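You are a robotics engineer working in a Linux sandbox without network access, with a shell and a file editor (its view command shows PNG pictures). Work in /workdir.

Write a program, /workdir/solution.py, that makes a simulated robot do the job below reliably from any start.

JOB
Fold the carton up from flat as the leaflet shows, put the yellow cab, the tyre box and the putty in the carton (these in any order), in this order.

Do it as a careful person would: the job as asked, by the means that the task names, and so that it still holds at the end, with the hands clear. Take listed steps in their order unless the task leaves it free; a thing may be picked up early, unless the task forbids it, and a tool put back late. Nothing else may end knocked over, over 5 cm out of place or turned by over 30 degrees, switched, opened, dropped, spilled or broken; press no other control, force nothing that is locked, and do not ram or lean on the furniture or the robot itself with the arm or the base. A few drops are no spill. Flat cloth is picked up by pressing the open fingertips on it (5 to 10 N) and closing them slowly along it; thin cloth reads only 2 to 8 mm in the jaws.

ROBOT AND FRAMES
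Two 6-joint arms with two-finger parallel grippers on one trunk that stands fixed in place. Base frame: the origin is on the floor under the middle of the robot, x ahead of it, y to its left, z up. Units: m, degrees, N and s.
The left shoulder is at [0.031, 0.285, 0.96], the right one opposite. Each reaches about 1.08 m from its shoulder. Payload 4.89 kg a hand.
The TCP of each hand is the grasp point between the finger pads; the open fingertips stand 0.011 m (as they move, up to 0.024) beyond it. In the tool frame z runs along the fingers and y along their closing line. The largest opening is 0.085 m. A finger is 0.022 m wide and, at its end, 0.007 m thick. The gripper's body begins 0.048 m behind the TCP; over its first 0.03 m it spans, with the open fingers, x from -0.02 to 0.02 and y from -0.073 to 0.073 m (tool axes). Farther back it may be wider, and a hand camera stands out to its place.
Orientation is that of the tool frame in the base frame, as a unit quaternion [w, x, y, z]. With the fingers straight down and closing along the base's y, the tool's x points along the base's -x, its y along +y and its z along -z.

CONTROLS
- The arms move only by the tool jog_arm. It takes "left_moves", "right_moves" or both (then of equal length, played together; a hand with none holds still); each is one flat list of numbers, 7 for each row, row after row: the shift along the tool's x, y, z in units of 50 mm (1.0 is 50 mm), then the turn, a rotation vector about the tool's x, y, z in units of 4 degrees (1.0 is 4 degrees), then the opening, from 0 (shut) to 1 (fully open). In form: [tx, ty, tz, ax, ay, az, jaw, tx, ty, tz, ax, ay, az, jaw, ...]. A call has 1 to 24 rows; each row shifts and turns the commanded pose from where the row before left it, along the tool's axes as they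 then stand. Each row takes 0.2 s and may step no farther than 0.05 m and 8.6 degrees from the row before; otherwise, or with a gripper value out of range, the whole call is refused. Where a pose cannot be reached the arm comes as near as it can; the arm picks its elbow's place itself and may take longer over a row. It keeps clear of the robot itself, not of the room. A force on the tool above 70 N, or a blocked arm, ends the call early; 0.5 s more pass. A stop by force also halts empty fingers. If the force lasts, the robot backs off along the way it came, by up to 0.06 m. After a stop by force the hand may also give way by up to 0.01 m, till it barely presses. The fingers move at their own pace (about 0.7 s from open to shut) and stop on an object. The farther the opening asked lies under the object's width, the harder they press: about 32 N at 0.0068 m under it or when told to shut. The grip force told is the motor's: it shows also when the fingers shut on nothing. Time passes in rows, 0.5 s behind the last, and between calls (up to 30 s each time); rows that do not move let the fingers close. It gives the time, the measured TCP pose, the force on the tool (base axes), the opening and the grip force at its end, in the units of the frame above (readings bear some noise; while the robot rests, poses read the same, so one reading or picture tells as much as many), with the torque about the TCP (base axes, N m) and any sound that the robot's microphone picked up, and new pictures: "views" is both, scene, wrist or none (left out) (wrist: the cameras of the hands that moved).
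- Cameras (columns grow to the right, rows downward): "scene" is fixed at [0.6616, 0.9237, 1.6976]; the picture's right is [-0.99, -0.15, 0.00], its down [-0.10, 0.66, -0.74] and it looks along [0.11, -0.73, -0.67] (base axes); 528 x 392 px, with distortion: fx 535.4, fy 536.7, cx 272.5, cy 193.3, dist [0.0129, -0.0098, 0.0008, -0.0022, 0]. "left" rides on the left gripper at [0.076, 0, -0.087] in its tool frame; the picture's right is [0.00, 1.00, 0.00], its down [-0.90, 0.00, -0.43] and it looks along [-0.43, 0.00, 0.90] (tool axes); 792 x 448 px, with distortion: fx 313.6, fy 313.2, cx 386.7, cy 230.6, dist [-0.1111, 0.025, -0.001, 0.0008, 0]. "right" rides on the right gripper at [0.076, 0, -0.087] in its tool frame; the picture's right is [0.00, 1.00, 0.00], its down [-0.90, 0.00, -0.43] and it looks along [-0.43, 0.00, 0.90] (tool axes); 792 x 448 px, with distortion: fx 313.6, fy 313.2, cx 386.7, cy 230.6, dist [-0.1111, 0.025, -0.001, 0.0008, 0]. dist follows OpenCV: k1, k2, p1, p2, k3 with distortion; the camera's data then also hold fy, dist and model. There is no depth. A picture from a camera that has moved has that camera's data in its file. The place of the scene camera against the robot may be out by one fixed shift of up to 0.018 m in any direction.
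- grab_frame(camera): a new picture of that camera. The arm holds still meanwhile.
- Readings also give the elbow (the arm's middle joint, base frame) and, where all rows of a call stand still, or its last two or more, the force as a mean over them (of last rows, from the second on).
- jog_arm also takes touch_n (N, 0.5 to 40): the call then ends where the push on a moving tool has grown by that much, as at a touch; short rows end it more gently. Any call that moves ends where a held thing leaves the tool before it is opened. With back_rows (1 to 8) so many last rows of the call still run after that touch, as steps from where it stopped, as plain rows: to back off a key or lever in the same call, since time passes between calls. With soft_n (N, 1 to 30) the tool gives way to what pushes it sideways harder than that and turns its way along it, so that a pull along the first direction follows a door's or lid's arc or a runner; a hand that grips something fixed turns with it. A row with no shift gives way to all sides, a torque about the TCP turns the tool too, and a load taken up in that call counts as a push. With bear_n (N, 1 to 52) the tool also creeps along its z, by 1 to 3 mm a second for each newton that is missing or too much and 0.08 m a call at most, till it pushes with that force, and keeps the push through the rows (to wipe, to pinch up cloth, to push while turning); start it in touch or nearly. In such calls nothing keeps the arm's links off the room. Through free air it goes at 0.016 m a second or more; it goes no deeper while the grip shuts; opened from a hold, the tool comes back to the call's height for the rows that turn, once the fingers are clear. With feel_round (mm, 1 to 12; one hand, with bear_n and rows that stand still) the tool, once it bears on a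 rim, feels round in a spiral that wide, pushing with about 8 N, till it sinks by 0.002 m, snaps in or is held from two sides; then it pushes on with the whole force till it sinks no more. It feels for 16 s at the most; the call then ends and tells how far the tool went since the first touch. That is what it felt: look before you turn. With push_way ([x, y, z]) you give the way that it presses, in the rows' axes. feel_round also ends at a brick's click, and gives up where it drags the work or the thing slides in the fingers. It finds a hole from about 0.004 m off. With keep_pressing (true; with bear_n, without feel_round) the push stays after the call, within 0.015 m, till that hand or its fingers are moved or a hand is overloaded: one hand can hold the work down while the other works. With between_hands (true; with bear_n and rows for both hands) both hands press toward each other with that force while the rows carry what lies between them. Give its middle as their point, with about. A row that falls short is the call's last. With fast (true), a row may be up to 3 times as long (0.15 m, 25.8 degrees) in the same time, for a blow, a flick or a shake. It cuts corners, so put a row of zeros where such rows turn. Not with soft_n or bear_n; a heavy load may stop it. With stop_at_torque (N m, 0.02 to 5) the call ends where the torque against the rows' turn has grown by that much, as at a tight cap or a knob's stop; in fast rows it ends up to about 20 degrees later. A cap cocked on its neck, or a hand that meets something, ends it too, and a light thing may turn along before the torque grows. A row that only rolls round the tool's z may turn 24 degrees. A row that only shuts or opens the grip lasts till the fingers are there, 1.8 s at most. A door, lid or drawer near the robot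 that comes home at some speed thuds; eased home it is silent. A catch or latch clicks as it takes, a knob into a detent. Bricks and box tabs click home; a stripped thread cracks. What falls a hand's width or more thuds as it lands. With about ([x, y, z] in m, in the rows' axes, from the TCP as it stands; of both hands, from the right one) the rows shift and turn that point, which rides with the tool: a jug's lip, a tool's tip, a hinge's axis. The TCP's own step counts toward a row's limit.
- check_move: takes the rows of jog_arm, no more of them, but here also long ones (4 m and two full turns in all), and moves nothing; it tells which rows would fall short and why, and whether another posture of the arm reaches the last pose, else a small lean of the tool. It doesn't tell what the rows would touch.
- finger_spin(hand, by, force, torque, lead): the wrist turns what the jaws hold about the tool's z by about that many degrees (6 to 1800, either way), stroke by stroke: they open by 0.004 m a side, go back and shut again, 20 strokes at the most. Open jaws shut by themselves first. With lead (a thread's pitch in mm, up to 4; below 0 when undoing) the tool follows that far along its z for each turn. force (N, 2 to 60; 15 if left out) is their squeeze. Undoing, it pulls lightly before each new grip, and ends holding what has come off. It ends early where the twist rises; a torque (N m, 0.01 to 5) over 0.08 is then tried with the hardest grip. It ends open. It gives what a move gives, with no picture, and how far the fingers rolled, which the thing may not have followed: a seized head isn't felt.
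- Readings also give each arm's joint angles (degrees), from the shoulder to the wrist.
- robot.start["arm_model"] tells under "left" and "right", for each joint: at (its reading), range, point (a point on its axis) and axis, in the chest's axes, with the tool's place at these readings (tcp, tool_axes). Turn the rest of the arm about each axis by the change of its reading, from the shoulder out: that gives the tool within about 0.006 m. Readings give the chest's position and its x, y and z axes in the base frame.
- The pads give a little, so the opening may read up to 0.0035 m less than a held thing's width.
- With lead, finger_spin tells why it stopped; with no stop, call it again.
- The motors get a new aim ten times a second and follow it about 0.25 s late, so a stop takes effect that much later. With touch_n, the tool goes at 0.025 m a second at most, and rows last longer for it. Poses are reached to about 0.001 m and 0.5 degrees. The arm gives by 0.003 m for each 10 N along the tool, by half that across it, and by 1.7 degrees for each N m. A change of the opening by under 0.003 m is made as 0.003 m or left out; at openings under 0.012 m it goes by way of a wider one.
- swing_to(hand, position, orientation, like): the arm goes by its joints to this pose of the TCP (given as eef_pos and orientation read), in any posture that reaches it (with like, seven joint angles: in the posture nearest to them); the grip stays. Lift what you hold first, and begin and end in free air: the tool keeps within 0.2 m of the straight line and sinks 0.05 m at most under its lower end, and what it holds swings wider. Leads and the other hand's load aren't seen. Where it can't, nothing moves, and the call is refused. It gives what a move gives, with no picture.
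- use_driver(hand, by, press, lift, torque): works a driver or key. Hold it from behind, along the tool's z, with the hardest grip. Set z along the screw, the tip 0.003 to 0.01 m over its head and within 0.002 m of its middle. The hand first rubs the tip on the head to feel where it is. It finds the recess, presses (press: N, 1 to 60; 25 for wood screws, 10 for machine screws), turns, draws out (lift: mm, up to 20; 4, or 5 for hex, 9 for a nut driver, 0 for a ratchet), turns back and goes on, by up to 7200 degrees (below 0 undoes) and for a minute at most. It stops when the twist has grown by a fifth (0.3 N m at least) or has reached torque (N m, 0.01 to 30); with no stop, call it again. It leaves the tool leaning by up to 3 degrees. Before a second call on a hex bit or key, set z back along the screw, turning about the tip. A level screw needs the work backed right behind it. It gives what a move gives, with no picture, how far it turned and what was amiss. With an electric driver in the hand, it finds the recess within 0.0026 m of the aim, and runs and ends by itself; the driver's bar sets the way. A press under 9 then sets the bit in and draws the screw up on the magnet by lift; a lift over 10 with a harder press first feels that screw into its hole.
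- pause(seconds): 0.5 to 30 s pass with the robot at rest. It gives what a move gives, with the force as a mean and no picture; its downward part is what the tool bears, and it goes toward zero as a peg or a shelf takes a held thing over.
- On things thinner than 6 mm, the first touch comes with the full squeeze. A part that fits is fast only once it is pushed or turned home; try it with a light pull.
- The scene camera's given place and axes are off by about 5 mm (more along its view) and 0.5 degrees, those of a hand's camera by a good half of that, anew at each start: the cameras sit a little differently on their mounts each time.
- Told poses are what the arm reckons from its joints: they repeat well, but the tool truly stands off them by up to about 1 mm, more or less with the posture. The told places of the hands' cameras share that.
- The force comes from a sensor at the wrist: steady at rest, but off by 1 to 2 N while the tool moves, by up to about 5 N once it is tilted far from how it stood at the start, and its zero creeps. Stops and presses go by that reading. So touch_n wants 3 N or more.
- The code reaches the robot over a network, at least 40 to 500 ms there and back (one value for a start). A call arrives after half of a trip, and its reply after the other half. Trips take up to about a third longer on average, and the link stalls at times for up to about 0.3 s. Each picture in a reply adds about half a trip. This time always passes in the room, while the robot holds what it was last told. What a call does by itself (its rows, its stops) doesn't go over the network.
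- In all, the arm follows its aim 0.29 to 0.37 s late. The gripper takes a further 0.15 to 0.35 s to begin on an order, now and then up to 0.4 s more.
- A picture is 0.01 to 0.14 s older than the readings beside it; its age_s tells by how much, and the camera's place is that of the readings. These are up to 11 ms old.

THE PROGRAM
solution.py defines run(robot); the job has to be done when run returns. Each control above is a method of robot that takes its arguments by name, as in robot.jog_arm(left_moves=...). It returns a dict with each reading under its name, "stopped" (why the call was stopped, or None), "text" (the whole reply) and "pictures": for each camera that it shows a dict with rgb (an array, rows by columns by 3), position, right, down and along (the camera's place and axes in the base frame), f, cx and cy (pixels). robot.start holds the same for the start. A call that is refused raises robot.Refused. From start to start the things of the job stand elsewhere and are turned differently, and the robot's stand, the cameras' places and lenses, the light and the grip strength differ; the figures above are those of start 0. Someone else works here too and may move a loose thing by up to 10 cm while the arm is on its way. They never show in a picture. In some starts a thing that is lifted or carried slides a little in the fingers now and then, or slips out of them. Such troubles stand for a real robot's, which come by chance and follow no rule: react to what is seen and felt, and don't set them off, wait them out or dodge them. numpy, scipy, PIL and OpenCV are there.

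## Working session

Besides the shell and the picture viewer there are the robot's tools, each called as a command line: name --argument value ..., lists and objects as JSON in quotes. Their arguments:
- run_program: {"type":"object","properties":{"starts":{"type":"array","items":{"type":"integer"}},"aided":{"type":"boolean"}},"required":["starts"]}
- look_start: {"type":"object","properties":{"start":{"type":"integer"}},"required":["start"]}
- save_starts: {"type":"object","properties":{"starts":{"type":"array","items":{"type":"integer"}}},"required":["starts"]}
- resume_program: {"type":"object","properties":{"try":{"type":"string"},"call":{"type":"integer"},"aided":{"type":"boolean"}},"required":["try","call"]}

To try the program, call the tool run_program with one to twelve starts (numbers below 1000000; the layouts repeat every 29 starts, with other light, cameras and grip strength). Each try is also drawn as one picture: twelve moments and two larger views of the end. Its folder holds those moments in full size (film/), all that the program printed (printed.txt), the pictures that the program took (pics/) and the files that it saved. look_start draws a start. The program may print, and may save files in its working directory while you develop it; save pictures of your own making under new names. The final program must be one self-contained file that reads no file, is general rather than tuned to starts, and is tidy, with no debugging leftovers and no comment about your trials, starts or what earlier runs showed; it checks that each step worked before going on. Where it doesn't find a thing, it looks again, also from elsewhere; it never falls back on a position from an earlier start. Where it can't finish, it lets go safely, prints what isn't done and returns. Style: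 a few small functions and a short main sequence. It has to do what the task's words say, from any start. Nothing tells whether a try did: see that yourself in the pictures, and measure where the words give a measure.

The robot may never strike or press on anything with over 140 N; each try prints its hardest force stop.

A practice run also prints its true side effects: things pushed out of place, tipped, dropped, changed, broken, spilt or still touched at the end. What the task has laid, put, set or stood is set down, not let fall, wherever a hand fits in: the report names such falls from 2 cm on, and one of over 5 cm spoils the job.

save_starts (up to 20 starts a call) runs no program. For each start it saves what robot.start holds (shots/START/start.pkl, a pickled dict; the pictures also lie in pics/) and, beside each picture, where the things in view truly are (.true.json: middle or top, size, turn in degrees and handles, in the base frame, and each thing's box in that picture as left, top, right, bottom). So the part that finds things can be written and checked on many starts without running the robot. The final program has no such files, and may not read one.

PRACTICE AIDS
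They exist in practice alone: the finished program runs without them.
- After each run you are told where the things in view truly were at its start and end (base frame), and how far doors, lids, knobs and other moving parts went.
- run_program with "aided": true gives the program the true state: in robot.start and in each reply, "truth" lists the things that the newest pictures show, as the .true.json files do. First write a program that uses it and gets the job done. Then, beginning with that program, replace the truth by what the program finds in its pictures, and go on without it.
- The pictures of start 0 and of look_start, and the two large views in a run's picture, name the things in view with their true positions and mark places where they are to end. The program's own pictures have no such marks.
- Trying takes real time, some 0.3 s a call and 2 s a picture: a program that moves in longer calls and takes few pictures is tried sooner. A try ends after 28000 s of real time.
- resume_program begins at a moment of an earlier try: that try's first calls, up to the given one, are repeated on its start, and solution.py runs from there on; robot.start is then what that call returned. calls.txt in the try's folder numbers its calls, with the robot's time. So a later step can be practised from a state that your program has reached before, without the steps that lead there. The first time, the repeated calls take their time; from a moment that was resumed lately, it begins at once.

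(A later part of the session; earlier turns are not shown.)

```bash
cd /workdir/work; ls; wc -l src/*.py; cat mk.sh final.sh sum.sh; cat dev.py; cat e1.py
```

```text
cases.pkl
crop.py
data.py
dev.py
e1.py
e2.py
ecases.pkl
final.sh
fold.py
geo.py
kin.py
l.png
last.sh
lay.py
lay_a.png
lay_b.png
lib.py
mk.sh
pics.sh
rect.png
s1.png
s2.png
sheet.py
src
sum.sh
t1.py
t10.py
t11.py
t12.py
t13.py
t14.py
t2.py
t3.py
t4.py
t5.py
t6.py
t7.py
t8.py
t9.py
top.py
v.png
   74 src/a_base.py
  176 src/b_see.py
  107 src/c_things.py
  167 src/d_rig.py
  298 src/e_fold.py
  255 src/f_pack.py
   65 src/g_survey.py
 1142 total
#!/bin/bash
cd /workdir/work; cat src/*.py "$@" > /workdir/solution.py
#!/bin/bash
cd /workdir/work; cat src/*.py | grep -vE '^\s*(note|seen)\(rig' > /workdir/solution.py
#!/bin/bash
for d in /workdir/runs/$1_*; do echo "== $(basename $d) slides: $(awk '/walls \{/{exit} /look left/{n++} END{print n-1}' $d/log.txt) walls $(grep -c 'wall held' $d/log.txt) ears $(grep -c 'ear held' $d/log.txt) ridge $(grep -c 'ridge' $d/log.txt) carried $(grep -c carried $d/log.txt) gmax $(grep 'grip:' $d/log.txt | grep -o ' g [0-9.]*' | sort -k2 -n | tail -1) $(grep FINAL $d/log.txt | sed -E 's/FINAL [a-z ]*//' | tr '\n' ' ')"; grep -E "STUCK" $d/log.txt | cut -c1-170; done

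# ---- development only
import pickle,time
np.set_printoptions(precision=1,suppress=True,linewidth=220)
def out(*a):
    with open('log.txt','a') as f: print(*a,file=f)
class Spy:
    def __init__(s,robot): s.robot=robot; s.start=robot.start; s.Refused=robot.Refused; s.T={}; s.fresh=set(); s.n=0; s.r=robot.start; s.note(robot.start)
    def note(s,r):
        s.fresh=set()
        for t in r.get('truth') or []: s.T[t['name']]=t; s.fresh.add(t['name'])
    def __getattr__(s,name):
        f=getattr(s.robot,name)
        def call(**kw):
            r=f(**kw); s.n+=1; s.note(r)
            if 'clock' in r: s.r=r
            if name=='grab_frame':
                pic=dict(r['pictures'][kw['camera']]); rgb=pic.pop('rgb')
                pickle.dump(dict(pic=pic,png=cv2.imencode('.png',np.asarray(rgb))[1],T=dict(s.T),fresh=s.fresh,hand=kw['camera'],tag=TAG[-1]),open(f'v{s.n:03d}.pkl','wb'))
            if r.get('stopped'): out(f'   [{s.n}] STOP',r['stopped'][:110])
            for l in r['text'].splitlines():
                if not l.startswith(('left','right','chest','truth','clock','stopped')) and l.strip() and name!='grab_frame': out(f'   [{s.n}]',l[:200])
            return r
        return call
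    def carton(s):
        c=s.T['carton']; yaw=c['yaw']%180-90
        a,b=[n for n in('carton left inner wall','carton right inner wall')]
        for a,b in(('carton left inner wall','carton right inner wall'),):
            if a in s.fresh and b in s.fresh:
                d=np.array(s.T[a]['pivot'])-s.T[b]['pivot']; y=np.degrees(np.arctan2(d[1],d[0]))%180-90
                if abs(y-yaw)<0.8: yaw=y
        return place(c['centre'][0]*1000,c['centre'][1]*1000,yaw)
    def parts(s):
        c=s.T['carton']; F=s.carton()[:3,:3]; res={}
        for n in s.fresh:
            t=s.T[n]
            if 'pivot' in t:
                d=F.T@(np.array(t['pivot'])-c['centre']); w=n.split()
                if w[-1]=='ear': k='e'+('L' if d[1]>0 else 'R')+('B' if d[0]>0 else 'F')
                elif w[1] in('front','back'): k='w'+('B' if d[0]>0 else 'F')
                else:
                    sign=1 if (w[1]=='right')==(np.sin(np.radians(c['yaw']))>0) else -1
                    k=('L' if sign>0 else 'R')+{'outer':'1','wall':'2','inner':'3'}[w[2]]
                res[k]=t['now']
        return ' '.join(f'{k}={v:.0f}' for k,v in sorted(res.items()) if abs(v)>0.6)
TAG=['']
def fmt(F): return f'({F[0,3]:.1f},{F[1,3]:.1f},{yaw_of(F):.1f})'
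_look_over=look_over
def look_over(rig,hand,carton,pattern):
    TAG.append('over'); F,v=_look_over(rig,hand,carton,pattern); TAG.append('')
    if rig.robot.T: out(f'[{rig.robot.n}] t={rig.reading["clock"]} look {hand}',fmt(F),'err',fmt(inv(rig.robot.carton())@F))
    return F,v
def tplace(t): return place(t['centre'][0]*1000,t['centre'][1]*1000,t['yaw'])
def seen(rig,name,th):
    t=rig.robot.T.get(name); o=f'[{rig.robot.n}] t={rig.reading["clock"]} seen {name} '
    if th: o+=f'{fmt(th.frame)} h{th.size[2]:.0f} d{th.doubt:.1f}'
    if th and t: d=inv(tplace(t))@th.frame; o+=f" err {d[:2,3]} {0 if th.round else (yaw_of(d)+90)%180-90:.0f} tilt {t['tilt']}"
    out(o)
def note(rig,tag,h):
    s=rig.robot
    if 'carton' not in s.T: return out(f"[{s.n}] {tag}: tip {rig.tips(h)} F {rig.force(h)} w {rig.opening(h):.1f} g {rig.reading[h+'_gripper_force']}")
    C=s.carton(); o=f"[{s.n}] {tag}: tip {apply(inv(C),rig.tips(h))} F {C[:3,:3].T@rig.force(h)} w {rig.opening(h):.1f} g {rig.reading[h+'_gripper_force']} "
    if tag.split()[0] in('grip','above','down','TROUBLE'):
        for n in GOODS:
            t=s.T.get(n)
            if t and norm(np.array(t['centre'])*1000-TABLE_TOP-rig.tips(h))<60: o+=f"{n} in hand {apply(inv(rig.tcp(h)),np.array(t['centre'])*1000-TABLE_TOP)} tilt {t['tilt']} "
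    else: o+=f'C{fmt(C)} {s.parts()}'
    out(o)
import traceback
RIG=[]
def _stuck_init(self,msg):
    Exception.__init__(self,msg)
    out('!! STUCK',msg[:100],' < '.join(f'{f.name}:{f.lineno}' for f in traceback.extract_stack()[-6:-1]))
    if RIG:
        for h in SIDE: note(RIG[0],'TROUBLE '+h,h)
Stuck.__init__=_stuck_init
_survey=survey
def survey(rig):
    RIG[:]=[rig]; TAG.append('calib'); bench=_survey(rig); TAG.append('')
    out('edge',fmt(bench.edge),'right',round(bench.right_edge+bench.edge[1,3]),'fold',fmt(bench.fold_place),'pack',fmt(bench.pack_place),rig.trim)
    for n in GOODS: seen(rig,n,bench.things[n])
    return bench
_carry=carry
def carry(rig,bench,name,grasp,frames):
    r=_carry(rig,bench,name,grasp,frames); out(f'[{rig.robot.n}] carried {name} w{grasp.width:.0f} {r} to',fmt(bench.things[name].frame),'in carton',fmt(inv(bench.carton)@bench.things[name].frame)); return r
_run=run
def run(robot):
    spy=Spy(robot); _run(spy); rig=RIG[0]
    TAG.append('end'); rig.look('left'); rig.look('right'); note(rig,'end','left')
    for n in GOODS:
        if n in spy.T: out('FINAL',n,fmt(inv(spy.carton())@tplace(spy.T[n])),spy.T[n]['centre'][2],spy.T[n]['tilt'])
```

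```bash
cd /workdir/work; cat src/a_base.py src/b_see.py
```

```text
"""Fold the flat carton into a tray and pack the cab, the tyre box and the putty into it.

Lengths are in mm and angles in degrees. z is the height over the table top.
The carton's own frame has its origin under the middle of its floor, X across it
(away from the robot) and Y along it (to the left).
"""
from collections import namedtuple
from contextlib import suppress
from itertools import islice, product

import cv2
import numpy as np
from numpy.linalg import inv, norm
from scipy.ndimage import gaussian_filter1d
from scipy.optimize import least_squares
from scipy.spatial.transform import Rotation

TABLE_TOP = np.array([0.0, 0.0, 740.0])
SIDE = {"left": 1, "right": -1}
OTHER = {"left": "right", "right": "left"}
OPEN = 85.0


class Stuck(Exception):
    """A step that did not work."""


# ---------------------------------------------------------------- geometry

def cos_sin(angle):
    return np.cos(np.radians(angle)), np.sin(np.radians(angle))


def turn(axis, angle):
    return Rotation.from_euler(axis, angle, degrees=True).as_matrix()


def pose(position, axes=np.eye(3)):
    matrix = np.eye(4)
    matrix[:3, :3], matrix[:3, 3] = axes, position
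    return matrix


def place(x, y, yaw=0.0):
    """A frame that lies on the table."""
    return pose([x, y, 0.0], turn("z", yaw))


def yaw_of(frame):
    return np.degrees(np.arctan2(frame[1, 0], frame[0, 0]))


def wrapped(angle):
    return (angle + 180) % 360 - 180


def between(start, end, parts):
    """The frames on the table at these parts of the way from one to another."""
    spin = wrapped(yaw_of(end) - yaw_of(start))
    return [place(*(start + part * (end - start))[:2, 3], yaw_of(start) + part * spin) for part in parts]


def apply(frame, points):
    return np.asarray(points, float) @ frame[:3, :3].T + frame[:3, 3]


def nudge(six):
    """A small shift and turn, given as three lengths and a rotation vector."""
    return pose(six[:3], Rotation.from_rotvec(six[3:], degrees=True).as_matrix())


def grid(xs, ys, z=0.0):
    return np.stack(np.broadcast_arrays(xs[:, None], ys[None, :], z), axis=-1)


# ---------------------------------------------------------------- seeing

Mark = namedtuple("Mark", "middle normal half kind")


def marks(kind, x, y, normal, half, ends=(1, -1), z=3.0):
    """A short dark line or a light-to-dark edge of the carton, mirrored to both sides."""
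    return [Mark(np.array([f * x, s * y, z]), np.array([f * normal[0], s * normal[1], 0.0]), half, kind)
            for f in (1, -1) for s in ends]


def end_marks(*ends):
    """What shows of these ends while they lie flat: the slots and the outer panel."""
    return (marks("line", 35, 101.5, (0, 1), 11, ends) + marks("edge", 21.3, 101.5, (1, 0), 1, ends)
            + marks("edge", 48.7, 101.5, (-1, 0), 1, ends) + marks("edge", 62.2, 208, (1, 0.05), 24, ends)
            + marks("edge", 10, 238.3, (0, 1), 8, ends))


BLANK = (end_marks(1, -1) + marks("line", 66.5, 45, (1, 0), 40) + marks("edge", 129, 50, (1, 0), 45)
         + marks("line", 68.8, 135, (1, 0), 24) + marks("line", 98, 104.5, (0, 1), 24)
         + marks("edge", 90, 166.5, (0, 1), 17))
TRAY = (marks("line", 66.7, 75, (1, 0), 18, z=65) + marks("line", 66.7, 35, (1, 0), 18, z=65)
        + marks("edge", 30, 109.7, (0, 1), 24, z=65.5) + marks("edge", 30, 99.8, (0, -1), 24, z=65.5))


class View:
    """A picture from a wrist camera, with the hand blanked out."""

    def __init__(self, picture, trim=np.zeros(6)):
        axes = np.column_stack([picture[axis] for axis in ("right", "down", "along")])
        self.told = pose(1000 * np.array(picture["position"]) - TABLE_TOP, axes)
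        self.camera = self.told @ nudge(trim)
        self.lens = np.array([[picture["f"], 0, picture["cx"]], [0, picture["fy"], picture["cy"]], [0, 0, 1]])
        self.dist = np.array(picture["dist"], float)
        self.rgb = np.asarray(picture["rgb"], np.float32) + 4
        grey = self.rgb.mean(axis=2)
        dark = cv2.blur(self.rgb.max(axis=2), (5, 5)) < 0.42 * np.percentile(grey, 70)
        dark[:int(picture["cy"])] = False
        _, label = cv2.connectedComponents(dark.astype(np.uint8))
        hand = dark & np.isin(label, label[-1])
        self.hand = cv2.dilate(hand.astype(np.uint8), np.ones((13, 13))) > 0
        self.light = np.where(self.hand, np.nan, np.log(grey)).astype(np.float32)
        self.colour = np.where(self.hand[..., None], np.nan, np.log(self.rgb)).astype(np.float32)

    def sample(self, image, points):
        """The image's values at a 2-D array of points; NaN where they are out of sight."""
        x, y, depth = np.moveaxis(apply(inv(self.camera), points), -1, 0)
        x, y = x / np.maximum(depth, 1), y / np.maximum(depth, 1)
        k1, k2, p1, p2, k3 = self.dist
        r2 = x * x + y * y
        gain = np.where((r2 < 4) & (depth > 1), 1 + r2 * (k1 + r2 * (k2 + r2 * k3)), 1e3)
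        u = self.lens[0, 0] * (x * gain + 2 * p1 * x * y + p2 * (r2 + 2 * x * x)) + self.lens[0, 2]
        v = self.lens[1, 1] * (y * gain + p1 * (r2 + 2 * y * y) + 2 * p2 * x * y) + self.lens[1, 2]
        return cv2.remap(image, u.astype(np.float32), v.astype(np.float32), cv2.INTER_LINEAR,
                         borderValue=(np.nan,) * 3)

    def rays(self, pixels):
        """Where pixels lie on the plane one unit ahead of the camera."""
        return cv2.undistortPoints(np.asarray(pixels, float).reshape(-1, 1, 2), self.lens, self.dist)[:, 0]

    def meet(self, rays, z):
        """Where these rays meet the level z."""
        ways = np.column_stack([rays, np.ones(len(rays))]) @ self.camera[:3, :3].T
        return self.camera[:3, 3] + ways * ((z - self.camera[2, 3]) / np.minimum(ways[:, 2:], -1e-3))


def search(view, pattern, near, radius, turns):
    """The place within a radius, and within these turns, at which the pattern fits the picture best."""
    cell, size = 2.0, 260
    ticks = np.arange(-radius - size, radius + size + 1, cell)
    top = view.sample(view.light, apply(near, grid(ticks, ticks, pattern[0].middle[2])))
    seen = np.isfinite(top).astype(np.float32)
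    top = np.nan_to_num(top)
    around = cv2.GaussianBlur(top, (0, 0), 3) / (cv2.GaussianBlur(seen, (0, 0), 3) + 1e-6)
    relief = np.clip(top - around, -0.08, 0.04) * seen
    dots = np.array([[*(m.middle + along * np.cross(m.normal, [0, 0, 1]) + across * m.normal), weight]
                     for m in pattern for along in np.arange(-m.half, m.half + 1, cell)
                     for across, weight in {"line": ((0, -2), (-5, 1), (5, 1)), "edge": ((-2.5, 1), (2.5, -1))}[m.kind]])
    best = (-np.inf, near)
    for yaw in turns:
        cells = np.round((apply(place(0, 0, yaw), dots[:, :3]) + size) / cell).astype(int)
        stencil = np.zeros((int(2 * size / cell) + 1,) * 2, np.float32)
        np.add.at(stencil, (cells[:, 0], cells[:, 1]), dots[:, 3])
        _, score, _, (col, row) = cv2.minMaxLoc(cv2.matchTemplate(relief, stencil, cv2.TM_CCORR))
        if score > best[0]:
            best = (score, near @ place(cell * row - radius, cell * col - radius, yaw))
    return best[1]


def sight_marks(view, pattern, frame, span):
    """The marks that show within span of where they are due, each with its ray in the camera's axes."""
    across = np.arange(-span - 5, span + 5.1, 0.25)
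    found = []
    for mark in pattern:
        along = np.arange(-mark.half, mark.half + 0.1)[:, None, None] * np.cross(mark.normal, [0, 0, 1])
        strip = view.sample(view.light, apply(frame, mark.middle + along + across[:, None] * mark.normal))
        whole = np.isfinite(strip).all(axis=1)
        if whole.mean() < 0.6:
            continue
        profile = strip[whole].mean(axis=0)
        if mark.kind == "line":
            reply = gaussian_filter1d(profile, 6) - gaussian_filter1d(profile, 16)
        else:
            reply = 10 * gaussian_filter1d(profile, 4, order=1)
        reply = reply[20:-20]
        best = np.argmin(reply)
        if reply[best] < -0.012 and 0 < best < len(reply) - 1:
            point = mark.middle + across[20 + best] * mark.normal
            found.append((mark, apply(inv(view.camera) @ frame, point)))
    return found


def misfit(found, camera, frame):
    """How far each sighted mark lies from its place in the frame."""
    eye = inv(frame) @ camera
    rays = np.array([ray for _, ray in found]) @ eye[:3, :3].T
    middles, normals = np.array([m.middle for m, _ in found]), np.array([m.normal for m, _ in found])
    points = eye[:3, 3] + rays * ((middles[:, 2] - eye[2, 3]) / rays[:, 2])[:, None]
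    return np.sum((points - middles) * normals, axis=1)


def fit_frame(views, pattern, frame, spans=(6, 3), calibrate=False):
    """The pattern's exact place, the share of marks that agree (in the worse direction), and the camera's own error."""
    trim, leeway = np.zeros(6), np.array([3, 3, 3, 0.3, 0.3, 0.3])
    for span in spans:
        sighted = [(view, sight_marks(view, pattern, frame, span)) for view in views]
        sighted = [(view, found) for view, found in sighted if found]
        if not sighted:
            return frame, 0.0, trim

        def errors(x):
            moved = frame @ place(*x[:3])
            gaps = [misfit(found, view.told @ nudge(x[3:]) if calibrate else view.camera, moved)
                    for view, found in sighted]
            return np.concatenate(gaps + [0.01 * x[:3], 0.5 * x[3:] / leeway])

        fit = least_squares(errors, np.r_[0, 0, 0, trim], loss="soft_l1", f_scale=0.5)
        frame, trim = frame @ place(*fit.x[:3]), fit.x[3:]
        for view in views if calibrate else ():
            view.camera = view.told @ nudge(trim)
    agreeing = [mark for (mark, _), error in zip(sum((found for _, found in sighted), []), fit.fun) if abs(error) < 1.5]
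    due, met = (np.abs([mark.normal[:2] for mark in some]).reshape(-1, 2).round().sum(axis=0) for some in (pattern, agreeing))
    return frame, np.min(met[due > 0] / due[due > 0]) / len(views), trim


def wall_axes(outward, angle):
    """The directions up a long wall and in from it."""
    c, s = cos_sin(angle)
    return np.array([outward * c, 0, s]), np.array([-outward * s, 0, c])


def cut_edge_angle(view, carton, edge_at, angles):
    """The angle at which a flap's cut edge shows as a dark brown line, or 0 if it shows at none."""
    red, _, blue = np.moveaxis(view.sample(view.colour, apply(carton, [edge_at(angle) for angle in angles])), -1, 0)
    shade = np.ma.median(np.ma.masked_invalid(1.3 * blue - red), axis=1).filled(np.nan)
    shade = gaussian_filter1d(shade, 1)
    dip = np.nan_to_num(np.minimum(shade[:-20], shade[20:]) - shade[10:-10])
    return angles[10 + np.argmax(dip)] if dip.max() > 0.07 else 0


def wall_angle(view, carton, outward):
    def top(angle):
        return [[66.5 * outward, y, 1.5] + 63.5 * wall_axes(outward, angle)[0] for y in range(-90, 91, 2)]

    return cut_edge_angle(view, carton, top, np.arange(40, 111))


def ear_stands_in(view, carton, outward, side):
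    up, inward = wall_axes(outward, wall_angle(view, carton, outward))

    def top(angle):
        c, s = cos_sin(angle)
        return [[66.5 * outward, 105 * side, 1.5] + 60 * up + r * (s * inward + [0, side * c, 0]) for r in range(14, 37)]

    return cut_edge_angle(view, carton, top, np.arange(45, 131, 1.5)) > 62
```

```bash
cd /workdir/work; cat src/c_things.py src/d_rig.py
```

```text
def find_edge(views, blank):
    """A frame on the table's near edge, with X pointing onto the table."""
    across, along = np.arange(-420, -60, 2.0), np.arange(-600, 401, 8.0)

    def steps(yaw):
        points = apply(place(*blank[:2, 3], yaw), grid(across, along))
        bare = np.any(np.abs(apply(inv(blank), points)[..., :2]) > [138, 246], axis=-1)
        light = np.hstack([np.where(bare, view.sample(view.light, points), np.nan) for view in views])
        return np.nansum(np.clip(light[3:] - light[:-3], -0.2, 0.2), axis=1)

    yaw = max(np.arange(-70, 70.1, 1), key=lambda a: steps(a).max())
    strength = steps(yaw)
    edge = place(*blank[:2, 3], yaw) @ place(across[np.flatnonzero(strength > 0.6 * strength.max())[-1]], 0)
    pattern = [Mark(np.array([0, y, 0]), np.array([-1, 0, 0]), 15, "edge") for y in range(-560, 400, 40)]
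    above = [view for view in views if apply(inv(edge), view.camera[:3, 3])[0] > 0]
    edge, share, _ = fit_frame(above, pattern, edge, spans=(8, 3))
    if share * len(above) < 0.3:
        raise Stuck("the table's edge is not in sight")
    return edge


def find_right_edge(views, edge, known):
    """The Y of the table's right edge, looked for beyond a Y that is known to lie on the table."""
    along = np.arange(known, known - 500, -2.0)
    colours = np.vstack([view.sample(view.colour, apply(edge, grid(np.arange(15, 300, 3.0), along))) for view in views])
    steps = np.ma.median(np.ma.masked_invalid(colours[:, 4:] - colours[:, :-4]), axis=0).filled(1)
    return along[np.argmax(np.append(norm(steps, axis=1), 1) > 0.1)]


def box(length, width, height):
    return np.array(list(product((-1, 1), repeat=3))) * [length / 2, width / 2, height / 2]


def can(diameter, height):
    return np.array([[*np.multiply(cos_sin(a), diameter / 2), z]
                     for a in range(0, 360, 15) for z in (-height / 2, height / 2)])


# A kind's whole shape, the coloured part of its top, whether its ends show that colour too,
# and how strongly a colour is its own (1: surely).
Kind = namedtuple("Kind", "shape top coloured_ends tint")
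ROOF = np.array([[x, side * y, 27] for x, y in ((37, 26), (35, 28), (-23, 28), (-29.5, 25), (-32, 19)) for side in (1, -1)])
GOODS = {
    "tyre box": Kind(box(70, 46, 36), box(69, 31.5, 0) + [0, 6.7, 18], True, lambda r, g, b: (b - r) / 0.45),
    "yellow cab": Kind(box(75, 58, 54), ROOF, False, lambda r, g, b: (np.minimum(r, g) - b) / 0.9),
    "putty": Kind(can(44, 38), can(43, 0) + [0, 0, 19], False, lambda r, g, b: (g - np.maximum(r, b)) / 0.35),
}
Thing = namedtuple("Thing", "frame size round doubt", defaults=(False, 0.0))


def outline(view, name, edge):
    """The rays round the patch of this thing's colour on the table, and whether all of it is in sight."""
    colours = np.log(cv2.GaussianBlur(view.rgb, (0, 0), 1) + 4)
    colours -= np.median(colours[view.light > np.nanmedian(view.light)], axis=0)
    tint = np.where(view.hand, 0, GOODS[name].tint(*np.moveaxis(colours, -1, 0)))
    pixels = np.argwhere(cv2.erode((tint > 1).astype(np.uint8), np.ones((3, 3))))[:, ::-1]
    if len(pixels) >= 40:
        spots = view.meet(view.rays(pixels), 25)
        pixels = pixels[(apply(inv(edge), spots)[:, 0] > -20) & (norm(spots[:, :2], axis=1) < 1300)]
    if len(pixels) < 40:
        return None, False
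    spots = view.meet(view.rays(pixels), 25)
    pixels = pixels[norm(spots - spots[np.argsort(spots[:, 1])[len(spots) // 2]], axis=1) < 100]
    tinged = cv2.erode((tint > 0.4).astype(np.uint8), np.ones((3, 3)))
    _, label = cv2.connectedComponents(cv2.dilate(tinged, np.ones((11, 11))))
    patch = np.isin(label, label[pixels[:, 1], pixels[:, 0]]) & (tinged > 0)
    hidden = cv2.dilate(np.pad(view.hand[1:-1, 1:-1], 1, constant_values=True).astype(np.uint8), np.ones((7, 7)))
    return view.rays(cv2.convexHull(np.argwhere(patch)[:, ::-1].astype(np.int32))), not hidden[patch].any()


def find_thing(view, name, edge):
    """The place and resting side at which the thing's shape fits its patch of colour best, or None."""
    rays, whole = outline(view, name, edge)
    if rays is None:
        return None
    ways = np.array(cos_sin(np.arange(0, 360, 7.5)))
    extent, middle = (rays @ ways).max(axis=0), view.meet(rays, 25).mean(axis=0)
    to_camera = inv(view.camera)
    distance = apply(to_camera, middle)[2]

    def overhang(points, frame):
        seen = apply(to_camera @ frame, points)
        return distance * ((seen[:, :2] / seen[:, 2:] @ ways).max(axis=0) - extent)

    kind, best = GOODS[name], None
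    for tipped, rest in enumerate((np.eye(3), turn("x", 90), turn("y", 90))):
        shape = kind.shape @ rest.T
        if np.ptp(shape[:, 1]) > np.ptp(shape[:, 0]) + 1:
            shape = shape @ turn("z", 90).T
        size = np.ptp(shape, axis=0)
        top = 0.93 * shape[shape[:, 2] > 0] if tipped else kind.top
        ends = 0.95 * shape if kind.coloured_ends and not tipped else shape[:0]

        def errors(x):
            frame = place(*x) @ pose([0, 0, size[2] / 2])
            facing = np.sign(ends[:, 0]) * apply(inv(frame), view.camera[:3, 3])[0] > size[0] / 2 + 10
            outer, inner = overhang(shape, frame), overhang(np.vstack([top, ends[facing]]), frame)
            return np.minimum(outer, 0) + np.maximum(inner, 0) + 0.1 * np.maximum(outer, 0)

        for yaw in range(0, 360, 45):
            fit = least_squares(errors, [*middle[:2], yaw], xtol=1e-5, ftol=1e-3)
            doubt = np.sqrt(np.mean(fit.fun ** 2)) + 1.2 * bool(tipped)
            if best is None or doubt < best.doubt:
                best = Thing(place(*fit.x), size, len(shape) > 8 and not tipped, doubt)
    return best._replace(doubt=best.doubt + distance / 300 + (0 if whole else 5))


# ---------------------------------------------------------------- moving

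Goal = namedtuple("Goal", "tcp opening")


def hand_axes(pitch=0.0, lean=0.0, roll=0.0):
    """Fingers down, with the wrist leaning toward +X by pitch and toward +Y by lean."""
    return turn("x", -lean) @ turn("y", pitch) @ turn("z", roll) @ np.diag([-1.0, 1.0, -1.0])


def tip_length(opening):
    """How far the fingertips stand beyond the TCP."""
    return np.sqrt(57.15 ** 2 - (opening / 2 - 4.9) ** 2) - 32 - 0.9 * (1 - opening / OPEN)


def tips_at(frame, point, axes=hand_axes(), opening=0.0):
    """The goal that puts the middle of the fingertips at a point of a frame."""
    return Goal(frame @ pose(point, axes) @ pose([0, 0, -tip_length(opening)]), opening)


def shifted(goal, shift):
    return Goal(pose(shift) @ goal.tcp, goal.opening)


def backed(goal, distance):
    return Goal(goal.tcp @ pose([0, 0, -distance]), goal.opening)


def lifted(goal, height):
    return shifted(goal, [0, 0, max(0, height - apply(goal.tcp, [0, 0, tip_length(goal.opening)])[2])])


def spare_reach(hand, goal):
    """How much farther the arm could stretch at this goal."""
    fingers = goal.tcp[:3, 2]
    wrist = goal.tcp[:3, 3] - 242 * fingers - [60, 420 * SIDE[hand], 220]
    pan = np.arctan2(wrist[1], wrist[0]) + SIDE[hand] * np.arcsin(127 / max(127, norm(wrist[:2])))
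    across = np.array([-np.sin(pan), np.cos(pan), 0])
    link = np.cross(fingers, across)
    arm = wrist - 100 * link / norm(link)
    return 817 - norm(arm - across * (arm @ across))


def bearing(hand, point):
    """The direction from this hand's shoulder to a point."""
    return np.degrees(np.arctan2(point[1] - 420 * SIDE[hand], point[0] - 60))


def handy(hand, point, yaw, opening=OPEN, lean=0.0):
    """Fingertips at a point, with the wrist leaning toward the shoulder no more than the reach asks."""
    heading = bearing(hand, point)
    for tilt in range(0, 60, 5):
        axes = turn("y", -tilt) @ turn("z", yaw - heading) @ hand_axes(0, lean)
        goal = tips_at(place(*point[:2], heading), [0, 0, point[2]], axes, opening)
        if spare_reach(hand, lifted(goal, 90)) > 15:
            break
    return goal


def rows_between(start, goal, step):
    spin = Rotation.from_matrix(start.tcp[:3, :3].T @ goal.tcp[:3, :3]).as_rotvec()
    shift = goal.tcp[:3, 3] - start.tcp[:3, 3]
    count = int(np.ceil(max(1, norm(shift) / step, np.degrees(norm(spin)) / 8)))
    return [Goal(pose(start.tcp[:3, 3] + shift * part,
                      start.tcp[:3, :3] @ Rotation.from_rotvec(spin * part).as_matrix()), goal.opening)
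            for part in np.arange(1, count + 1) / count]


class Rig:
    """The two arms, moved by goals in the table's frame."""

    def __init__(self, robot):
        self.robot, self.reading = robot, robot.start
        self.aim = {hand: Goal(self.tcp(hand), OPEN) for hand in SIDE}
        self.trim = {hand: np.zeros(6) for hand in SIDE}
        self.carrying, self.clicks = False, 0

    def tcp(self, hand):
        w, x, y, z = self.reading[hand + "_orientation"]
        position = 1000 * np.array(self.reading[hand + "_eef_pos"]) - TABLE_TOP
        return pose(position, Rotation.from_quat([x, y, z, w]).as_matrix())

    def opening(self, hand):
        return 1000 * self.reading[hand + "_grip_width"]

    def tips(self, hand):
        return apply(self.tcp(hand), [0, 0, tip_length(self.opening(hand))])

    def force(self, hand):
        return np.array(self.reading[hand + "_ft_force"])

    def grips(self, hand):
        return self.reading[hand + "_gripper_force"] > 6

    def sync(self, *hands):
        for hand in hands:
            self.aim[hand] = Goal(self.tcp(hand), self.aim[hand].opening)

    def look(self, hand):
        return View(self.robot.grab_frame(camera=hand)["pictures"][hand], self.trim[hand])

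    def path(self, hand, goals, step):
        rows = [self.aim[hand]]
        for goal in goals:
            rows += rows_between(rows[-1], goal, step)
        return rows[1:]

    def jog(self, paths, **options):
        """One call of the arms; returns why it was stopped, if it was."""
        for hand, rows in paths.items():
            numbers = []
            for row in rows:
                change = inv(self.aim[hand].tcp) @ row.tcp
                spin = Rotation.from_matrix(change[:3, :3]).as_rotvec(degrees=True)
                numbers += [*change[:3, 3] / 50, *spin / 4, row.opening / OPEN]
                self.aim[hand] = row
            options[hand + "_moves"] = [round(float(number), 5) for number in numbers]
        self.reading = self.robot.jog_arm(views="none", **options)
        self.clicks += sum(line.count("click") for line in self.reading["text"].splitlines() if line.startswith("heard"))
        if self.reading["stopped"] or "bear_n" in options:
            self.sync(*paths)
        return self.reading["stopped"]

    def play(self, goals, step=40, **options):
        """Move each hand through its goals, at least a row for each; returns why it stopped early, if it did."""
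        paths = {hand: self.path(hand, goals[hand], step) for hand in goals}
        count = max(map(len, paths.values()))
        paths = {hand: rows + rows[-1:] * (count - len(rows)) for hand, rows in paths.items()}
        done = 0
        while done < count:
            stopped = self.jog({hand: rows[done:done + 24] for hand, rows in paths.items()}, **options)
            if stopped and "left the tool" in stopped and not self.carrying:
                row = done + int(stopped.split("row ")[1].split()[0])
                return self.play({hand: rows[min(row, count - 1):] for hand, rows in paths.items()}, step, **options)
            if stopped:
                return stopped
            done += 24
        return None

    def move(self, hand, goals, step=40, **options):
        stopped = self.play({hand: goals}, step, **options)
        if stopped:
            raise Stuck(stopped)

    def rise(self, hand, height):
        self.move(hand, [lifted(self.aim[hand], height)])

    def travel(self, goals, over=0.0):
        """Take each hand through free air to its goal, with the fingertips at this height at least on the way."""
        routes = {}
        for hand, goal in goals.items():
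            first, last = lifted(self.aim[hand], over), lifted(goal, over)
            routes[hand] = [first, last, goal]
            if np.trace(first.tcp[:3, :3].T @ last.tcp[:3, :3]) < -0.7:
                middle = (first.tcp[:3, 3] + last.tcp[:3, 3]) / 2
                routes[hand].insert(1, Goal(pose(middle, hand_axes(roll=bearing(hand, middle))), goal.opening))
        for _ in range(3):
            stopped = self.play(routes)
            self.sync(*goals)
            if stopped:
                raise Stuck(stopped)
            routes = {hand: [goal] for hand, goal in goals.items() if norm((self.tcp(hand) - goal.tcp)[:3, 3]) > 2}
            if not routes:
                return
        raise Stuck("a hand does not get to its place")
```

```bash
cd /workdir/work; cat src/e_fold.py
```

```text
# ---------------------------------------------------------------- folding

FINGERS = np.array([[a * x, b * y, z] for x, y, z in ((9, 7, 0), (11, 13, -10), (11, 13, -24))
                    for a in (-1, 1) for b in (-1, 1)])


def fold_place(edge):
    """Where both arms can work on the carton while its near side overhangs the table's edge."""
    for y in range(500, -500, -5):
        spot = edge @ place(42, y)
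        if spot[1, 3] <= 215 and spare_reach("right", tips_at(spot, [45, -70, 95], hand_axes(6, -10))) > 25:
            return spot
    raise Stuck("no part of the table's edge is in reach")


def press(rig, goals, force, **options):
    """Set the fingertips down at their goals and bear on what lies there."""
    rig.travel({hand: shifted(goal, [0, 0, 9]) for hand, goal in goals.items()}, over=90)
    if len(goals) == 1:
        options["push_way"] = [float(-z) for goal in goals.values() for z in goal.tcp[2, :3]]
    for _ in range(2):
        rig.play({hand: [rig.aim[hand]] * 8 for hand in goals}, bear_n=force, **options)
        if all(rig.force(hand)[2] > force / 3 and abs(rig.tcp(hand)[2, 3] - goal.tcp[2, 3]) < 9 for hand, goal in goals.items()):
            return
    raise Stuck("the fingers do not bear on the carton")


def let_go(rig, *hands):
    rig.sync(*hands)
    rig.play({hand: [shifted(rig.aim[hand], [0, 0, 20])] for hand in hands}, step=5)
    rig.play({hand: [lifted(rig.aim[hand], 100)] for hand in hands})


def aside(hand, carton):
    return handy(hand, apply(carton, [0, 260 * SIDE[hand], 170]), yaw_of(carton), 0, 20 * SIDE[hand])


def look_over(rig, hand, carton, flat_ends):
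    """Find the carton anew from above, with the other hand aside; returns its place and the view."""
    side, pattern = SIDE[hand], end_marks(*flat_ends) or TRAY
    for height in (150, 230, 190):
        above = handy(hand, apply(carton, [0, 50 * side, height]), yaw_of(carton), OPEN, height / 15 * side)
        rig.travel({hand: above, OTHER[hand]: aside(OTHER[hand], carton)}, over=130)
        view = rig.look(hand)
        found, share, _ = fit_frame([view], pattern, search(view, pattern, carton, 130, np.arange(-40, 41, 2)))
        if share >= 0.5:
            return found, view
    raise Stuck("the carton is not to be found")


def on_floor(hand, carton, opening):
    return tips_at(carton, [0, 35 * SIDE[hand], 3], hand_axes(0, 20 * SIDE[hand], -90 * SIDE[hand]), opening)


def slide(rig, carton, target, flat_ends):
    """Press on the carton, on both ends while they lie flat, and draw it over the table to the target."""
    goals = {"right": on_floor("right", carton, 60)}
    if len(flat_ends) == 2:
        goals = {hand: handy(hand, apply(carton, [0, 145 * side, 3]), yaw_of(carton), 0, 10 * side) for hand, side in SIDE.items()}
    else:
        rig.travel({"left": aside("left", carton)}, over=130)
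    press(rig, goals, 9)
    spots = {hand: apply(inv(carton), rig.tips(hand)) for hand in goals}
    way = max(norm(apply(target - carton, spot)) for spot in spots.values())
    slippage = min(0.4 * way + 2.5, 10)
    frames = between(carton, target, np.linspace(0, 1 + slippage / way, 4 + int(way / 10)))
    rig.play({hand: [shifted(rig.aim[hand], apply(frame, spots[hand]) - rig.tips(hand)) for frame in frames]
              for hand in goals}, bear_n=9)
    let_go(rig, *goals)


def bring(rig, hand, carton, target, flat_ends, least=-4, most=11):
    """See to it that both ends of the carton stand this far beyond the target; returns its place and a view."""
    for _ in range(12):
        carton, view = look_over(rig, hand, carton, flat_ends)
        x, y, _ = apply(inv(target) @ carton, [[0, 215, 0], [0, -215, 0]]).T
        if least < x.min() and x.max() < most and abs(y.mean()) < 12:
            return carton, view
        slide(rig, carton, target, flat_ends)
        carton = target
    raise Stuck("the carton does not slide to its place")


def behind_flap(hinge, outward, length, angle, tilt, depth):
    """The X and z of fingertips that bear on a long flap's outer face, this deep past its free edge."""
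    (c, s), (ct, st) = cos_sin(angle), cos_sin(tilt)
    along, off = np.array([outward * c, s]), np.array([outward * s, -c])
    to_wrist, face = np.array([outward * st, ct]), np.array([-outward * ct, st])
    if angle < 90 - tilt:
        return [hinge, 1.5] + length * along + 1.5 * off - 11 * face - depth * to_wrist
    return [hinge, 1.5] + (length - depth + 5) * along + 6.5 * off - 6 * face - 5 * to_wrist


def against(carton, point, normal, axes):
    """The goal at which the shut fingers just touch a face of the carton."""
    return tips_at(carton, point + normal * np.max(FINGERS @ axes.T @ -normal), axes)


def reach_under(rig, carton, goal):
    """Bring the left fingers down beside the table, and in along their own line under the near wall."""
    rig.travel({"left": backed(goal, 32)}, over=60)
    rig.move("left", [goal], step=10)


def crease_far_wall(rig, carton):
    """Hold the far wall down and swing the rest up against it, so that the wall stays lifted."""
    def lifting(angle):
        x, z = behind_flap(66.5, -1, 196.5, angle, 45, 20)
        return tips_at(carton, [x, 40, z], hand_axes(-45, 10))

    press(rig, {"right": tips_at(carton, [90, -40, 3], hand_axes(0, -25, 90))}, 25, keep_pressing=True)
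    swing = [lifting(angle) for angle in np.linspace(-2, 60, 16)]
    reach_under(rig, carton, swing[0])
    rig.move("left", swing + swing[-1:] * 12 + swing[-2::-2])
    let_go(rig, "right")
    rig.move("left", [backed(swing[0], 32)], step=10)


def fold_wall(rig, carton, outward, angle_now):
    """Fold a long wall well past upright, so that it still stands when it has sprung back."""
    def pushing(angle):
        tilt = np.interp(angle, [40, 125], [45, 8]) if outward < 0 else 8
        x, z = behind_flap(66.5 * outward, outward, 63.5, angle, tilt, np.interp(angle, [30, 70], [20, 14]))
        return tips_at(carton, [x, 50, z], hand_axes(outward * tilt, 15))

    press(rig, {"right": tips_at(carton, [-8 * outward, -45, 3], hand_axes(0, -25))}, 30, keep_pressing=True)
    swing = [pushing(angle) for angle in np.linspace(max(angle_now - 8, 24 if outward > 0 else -8), 134, 23)]
    if outward < 0:
        reach_under(rig, carton, swing[0])
    else:
        rig.travel({"left": shifted(swing[0], 15 * carton[:3, 0])}, over=95)
    rig.move("left", swing + swing[-1:] * 23)
    note(rig, "wall held", "left")
    rig.move("left", [pushing(angle) for angle in np.linspace(134, 62, 8)])
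    rig.rise("left", 95)
    let_go(rig, "right")


def fold_ear(rig, hand, carton, outward, wall):
    """Fold an ear of a standing wall inward, well past square."""
    side, (up, inward) = SIDE[hand], wall_axes(outward, wall)

    def pushing(angle):
        c, s = cos_sin(angle)
        normal = [0, side * s, 0] - c * inward
        point = [66.5 * outward, 105 * side, 1.5] + 36 * up + 40 * ([0, side * c, 0] + s * inward) + 1.5 * normal
        return against(carton, point, normal, hand_axes(6 * outward, 10 * side))

    rig.travel({hand: pushing(-14)}, over=95)
    rig.move(hand, [pushing(angle) for angle in np.linspace(-8, 148, 20)] + [pushing(148)] * 23)
    note(rig, "ear held", hand)
    rig.move(hand, [pushing(angle) for angle in np.linspace(148, 72, 8)])
    rig.rise(hand, 95)


def end_face(side, angle, bend, reach):
    """A point this far out on the outer face of an end's inner wall, and that face's normal."""
    outer, ridge, inner, normal = (np.array([0, *cos_sin(a)]) * [0, side, 1]
                                   for a in (angle, angle + bend / 2, angle + bend, angle + bend - 90))
    return [0, 108.2 * side, 1.5] + 63.1 * outer + 6.9 * ridge + reach * inner + 1.5 * normal, normal


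def lift_end(rig, hand, carton):
    """Hook an end up from below, where it overhangs the table, so that it stays lifted."""
    side = SIDE[hand]
    axes = hand_axes(-45, 10 * side)

    def hooking(angle):
        point, normal = end_face(side, angle, 0, 38)
        depth = (np.interp(angle, [0, 15], [7, 14]) - 7.8) / axes[0, 2]
        return tips_at(carton, point + [-62, 0, 0] + normal * (np.abs(cos_sin(angle)) @ [15.5, 10]) + depth * axes[:, 2], axes)

    clear = -30 * carton[:3, 0]
    rig.travel({hand: shifted(hooking(-3), clear)}, over=100)
    rig.move(hand, [hooking(-3)], step=10)
    note(rig, "under", hand)
    rig.move(hand, [hooking(angle) for angle in np.linspace(0, 80, 18)] + [hooking(80)] * 6)
    note(rig, "top", hand)
    rig.move(hand, [hooking(angle) for angle in np.linspace(80, 20, 7)] + [shifted(hooking(20), clear)])
    note(rig, "lifted", hand)


def raise_end(rig, hand, carton):
    """Push an end upright against the ears and bend its inner wall over them."""
    side = SIDE[hand]

    def pushing(angle, bend, reach, lean):
        return against(carton, *end_face(side, angle, bend, reach), hand_axes(0, lean * side))

    start, away = pushing(25, 0, 50, 35), 30 * side * carton[:3, 1]
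    rig.move(hand, [shifted(rig.aim[hand], away + [0, 0, 30]), shifted(start, away + [0, 0, 10]), start])
    rig.sync(hand)
    rig.move(hand, [pushing(a, 0, np.interp(a, [30, 70], [50, 42]), np.interp(a, [45, 90], [35, 8]))
                    for a in np.linspace(29, 90, 16)])
    note(rig, "up", hand)
    rig.move(hand, [pushing(np.interp(b, [0, 20, 60, 90], [90, 94, 88, 86]), b, 42 - 0.07 * b, np.interp(b, [0, 60], [8, 0]))
                    for b in range(5, 91, 5)])
    note(rig, "over", hand)


def draw_walls_in(rig, hand, carton):
    """Close the fingers on the two ears of an end, which sets both long walls upright."""
    side = SIDE[hand]

    def at(z, opening):
        return tips_at(carton, [0, 108 * side, z], hand_axes(roll=-90 * side), opening)

    rig.travel({hand: at(80, OPEN)}, over=95)
    rig.move(hand, [at(66, OPEN)], step=4)
    rig.move(hand, [at(np.interp(w, [53, 85], [57, 66]), w) for w in range(81, 52, -4) for _ in range(2)])
    note(rig, "walls in", hand)


def tuck_end(rig, hand, carton):
    """Wipe the inner wall down with one finger, and squeeze it against the outer wall."""
    def at(inner, z, opening):
        return tips_at(carton, [0, SIDE[hand] * (inner + max(opening, 10) / 2), z], opening=opening)

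    rig.move(hand, [at(72, 75, w) for w in (5, 10, 10, 15, 20, 20, 25, 30, 30, 35, 40, 42, 42)])
    note(rig, "open", hand)
    rig.move(hand, [at(72, 35, 42), at(75, 27, 38), at(76, 23, 38), at(78, 19, 34), at(79, 13, 34)], step=4.4)
    note(rig, "low", hand)
    for opening in (26, 18, 14, 10, 6):
        rig.move(hand, [at(110.5 - max(opening, 10), 13, opening)] * 3)
    note(rig, "squeezed", hand)
    for opening in (13, 16, 19, 40):
        rig.move(hand, [at(105 - opening / 2, 13, opening)] * 3)
    rig.rise(hand, 90)
    note(rig, "tucked", hand)


def lock_end(rig, hand, carton, clicks):
    """Press on an end's ridge till this many clicks have been heard in all: its tabs going into the floor's slots."""
    for x, force in ((0, 20), (-35, 25), (35, 25)):
        press(rig, {hand: tips_at(carton, [x, 103 * SIDE[hand], 64])}, force)
        rig.move(hand, [rig.aim[hand]] * 10, bear_n=force)
        note(rig, "ridge", hand)
        let_go(rig, hand)
        if rig.clicks >= clicks:
            return
    raise Stuck("an end's tabs do not click home")


def fold_walls(rig, carton, target):
    crease_far_wall(rig, carton)
    for _ in range(6):
        carton, view = bring(rig, "right", carton, target, (1, -1))
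        angles = {outward: wall_angle(view, carton, outward) for outward in (-1, 1)}
        note(rig, f"walls {angles}", "left")
        low = [outward for outward in angles if angles[outward] < 66]
        if not low:
            return carton
        fold_wall(rig, carton, low[0], angles[low[0]])
    raise Stuck("a long wall does not stay up")


def fold_ears(rig, hand, carton, target):
    holder = OTHER[hand]
    for looker in (holder, holder, hand, holder):
        carton, view = bring(rig, looker, carton, target, (1, -1))
        loose = [outward for outward in (-1, 1) if not ear_stands_in(view, carton, outward, SIDE[hand])]
        note(rig, f"ears {loose}", hand)
        if not loose:
            return carton
        rig.travel({hand: aside(hand, carton)})
        press(rig, {holder: on_floor(holder, carton, 0)}, 20, keep_pressing=True)
        for outward in loose:
            fold_ear(rig, hand, carton, outward, wall_angle(view, carton, outward) or 76)
        let_go(rig, holder)
    raise Stuck("an ear does not stay in")


def fold_end(rig, hand, carton, target, flat_ends):
    holder, clicks = OTHER[hand], rig.clicks
    carton, _ = bring(rig, holder, carton, target, flat_ends)
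    press(rig, {holder: on_floor(holder, carton, 60)}, 30, keep_pressing=True)
    lift_end(rig, hand, carton)
    raise_end(rig, hand, carton)
    let_go(rig, holder)
    if len(flat_ends) == 2:
        draw_walls_in(rig, holder, carton)
    else:
        rig.travel({holder: aside(holder, carton)})
    tuck_end(rig, hand, carton)
    rig.travel({holder: aside(holder, carton)}, over=100)
    lock_end(rig, hand, carton, clicks + 2)
    return carton


def fold_carton(rig, carton, target):
    carton, _ = bring(rig, "left", carton, target, (1, -1), -3.5, 4.5)
    carton = fold_walls(rig, carton, target)
    for hand in SIDE:
        carton = fold_ears(rig, hand, carton, target)
    carton = fold_end(rig, "right", carton, target, (1, -1))
    return fold_end(rig, "left", carton, target, (1,))
```

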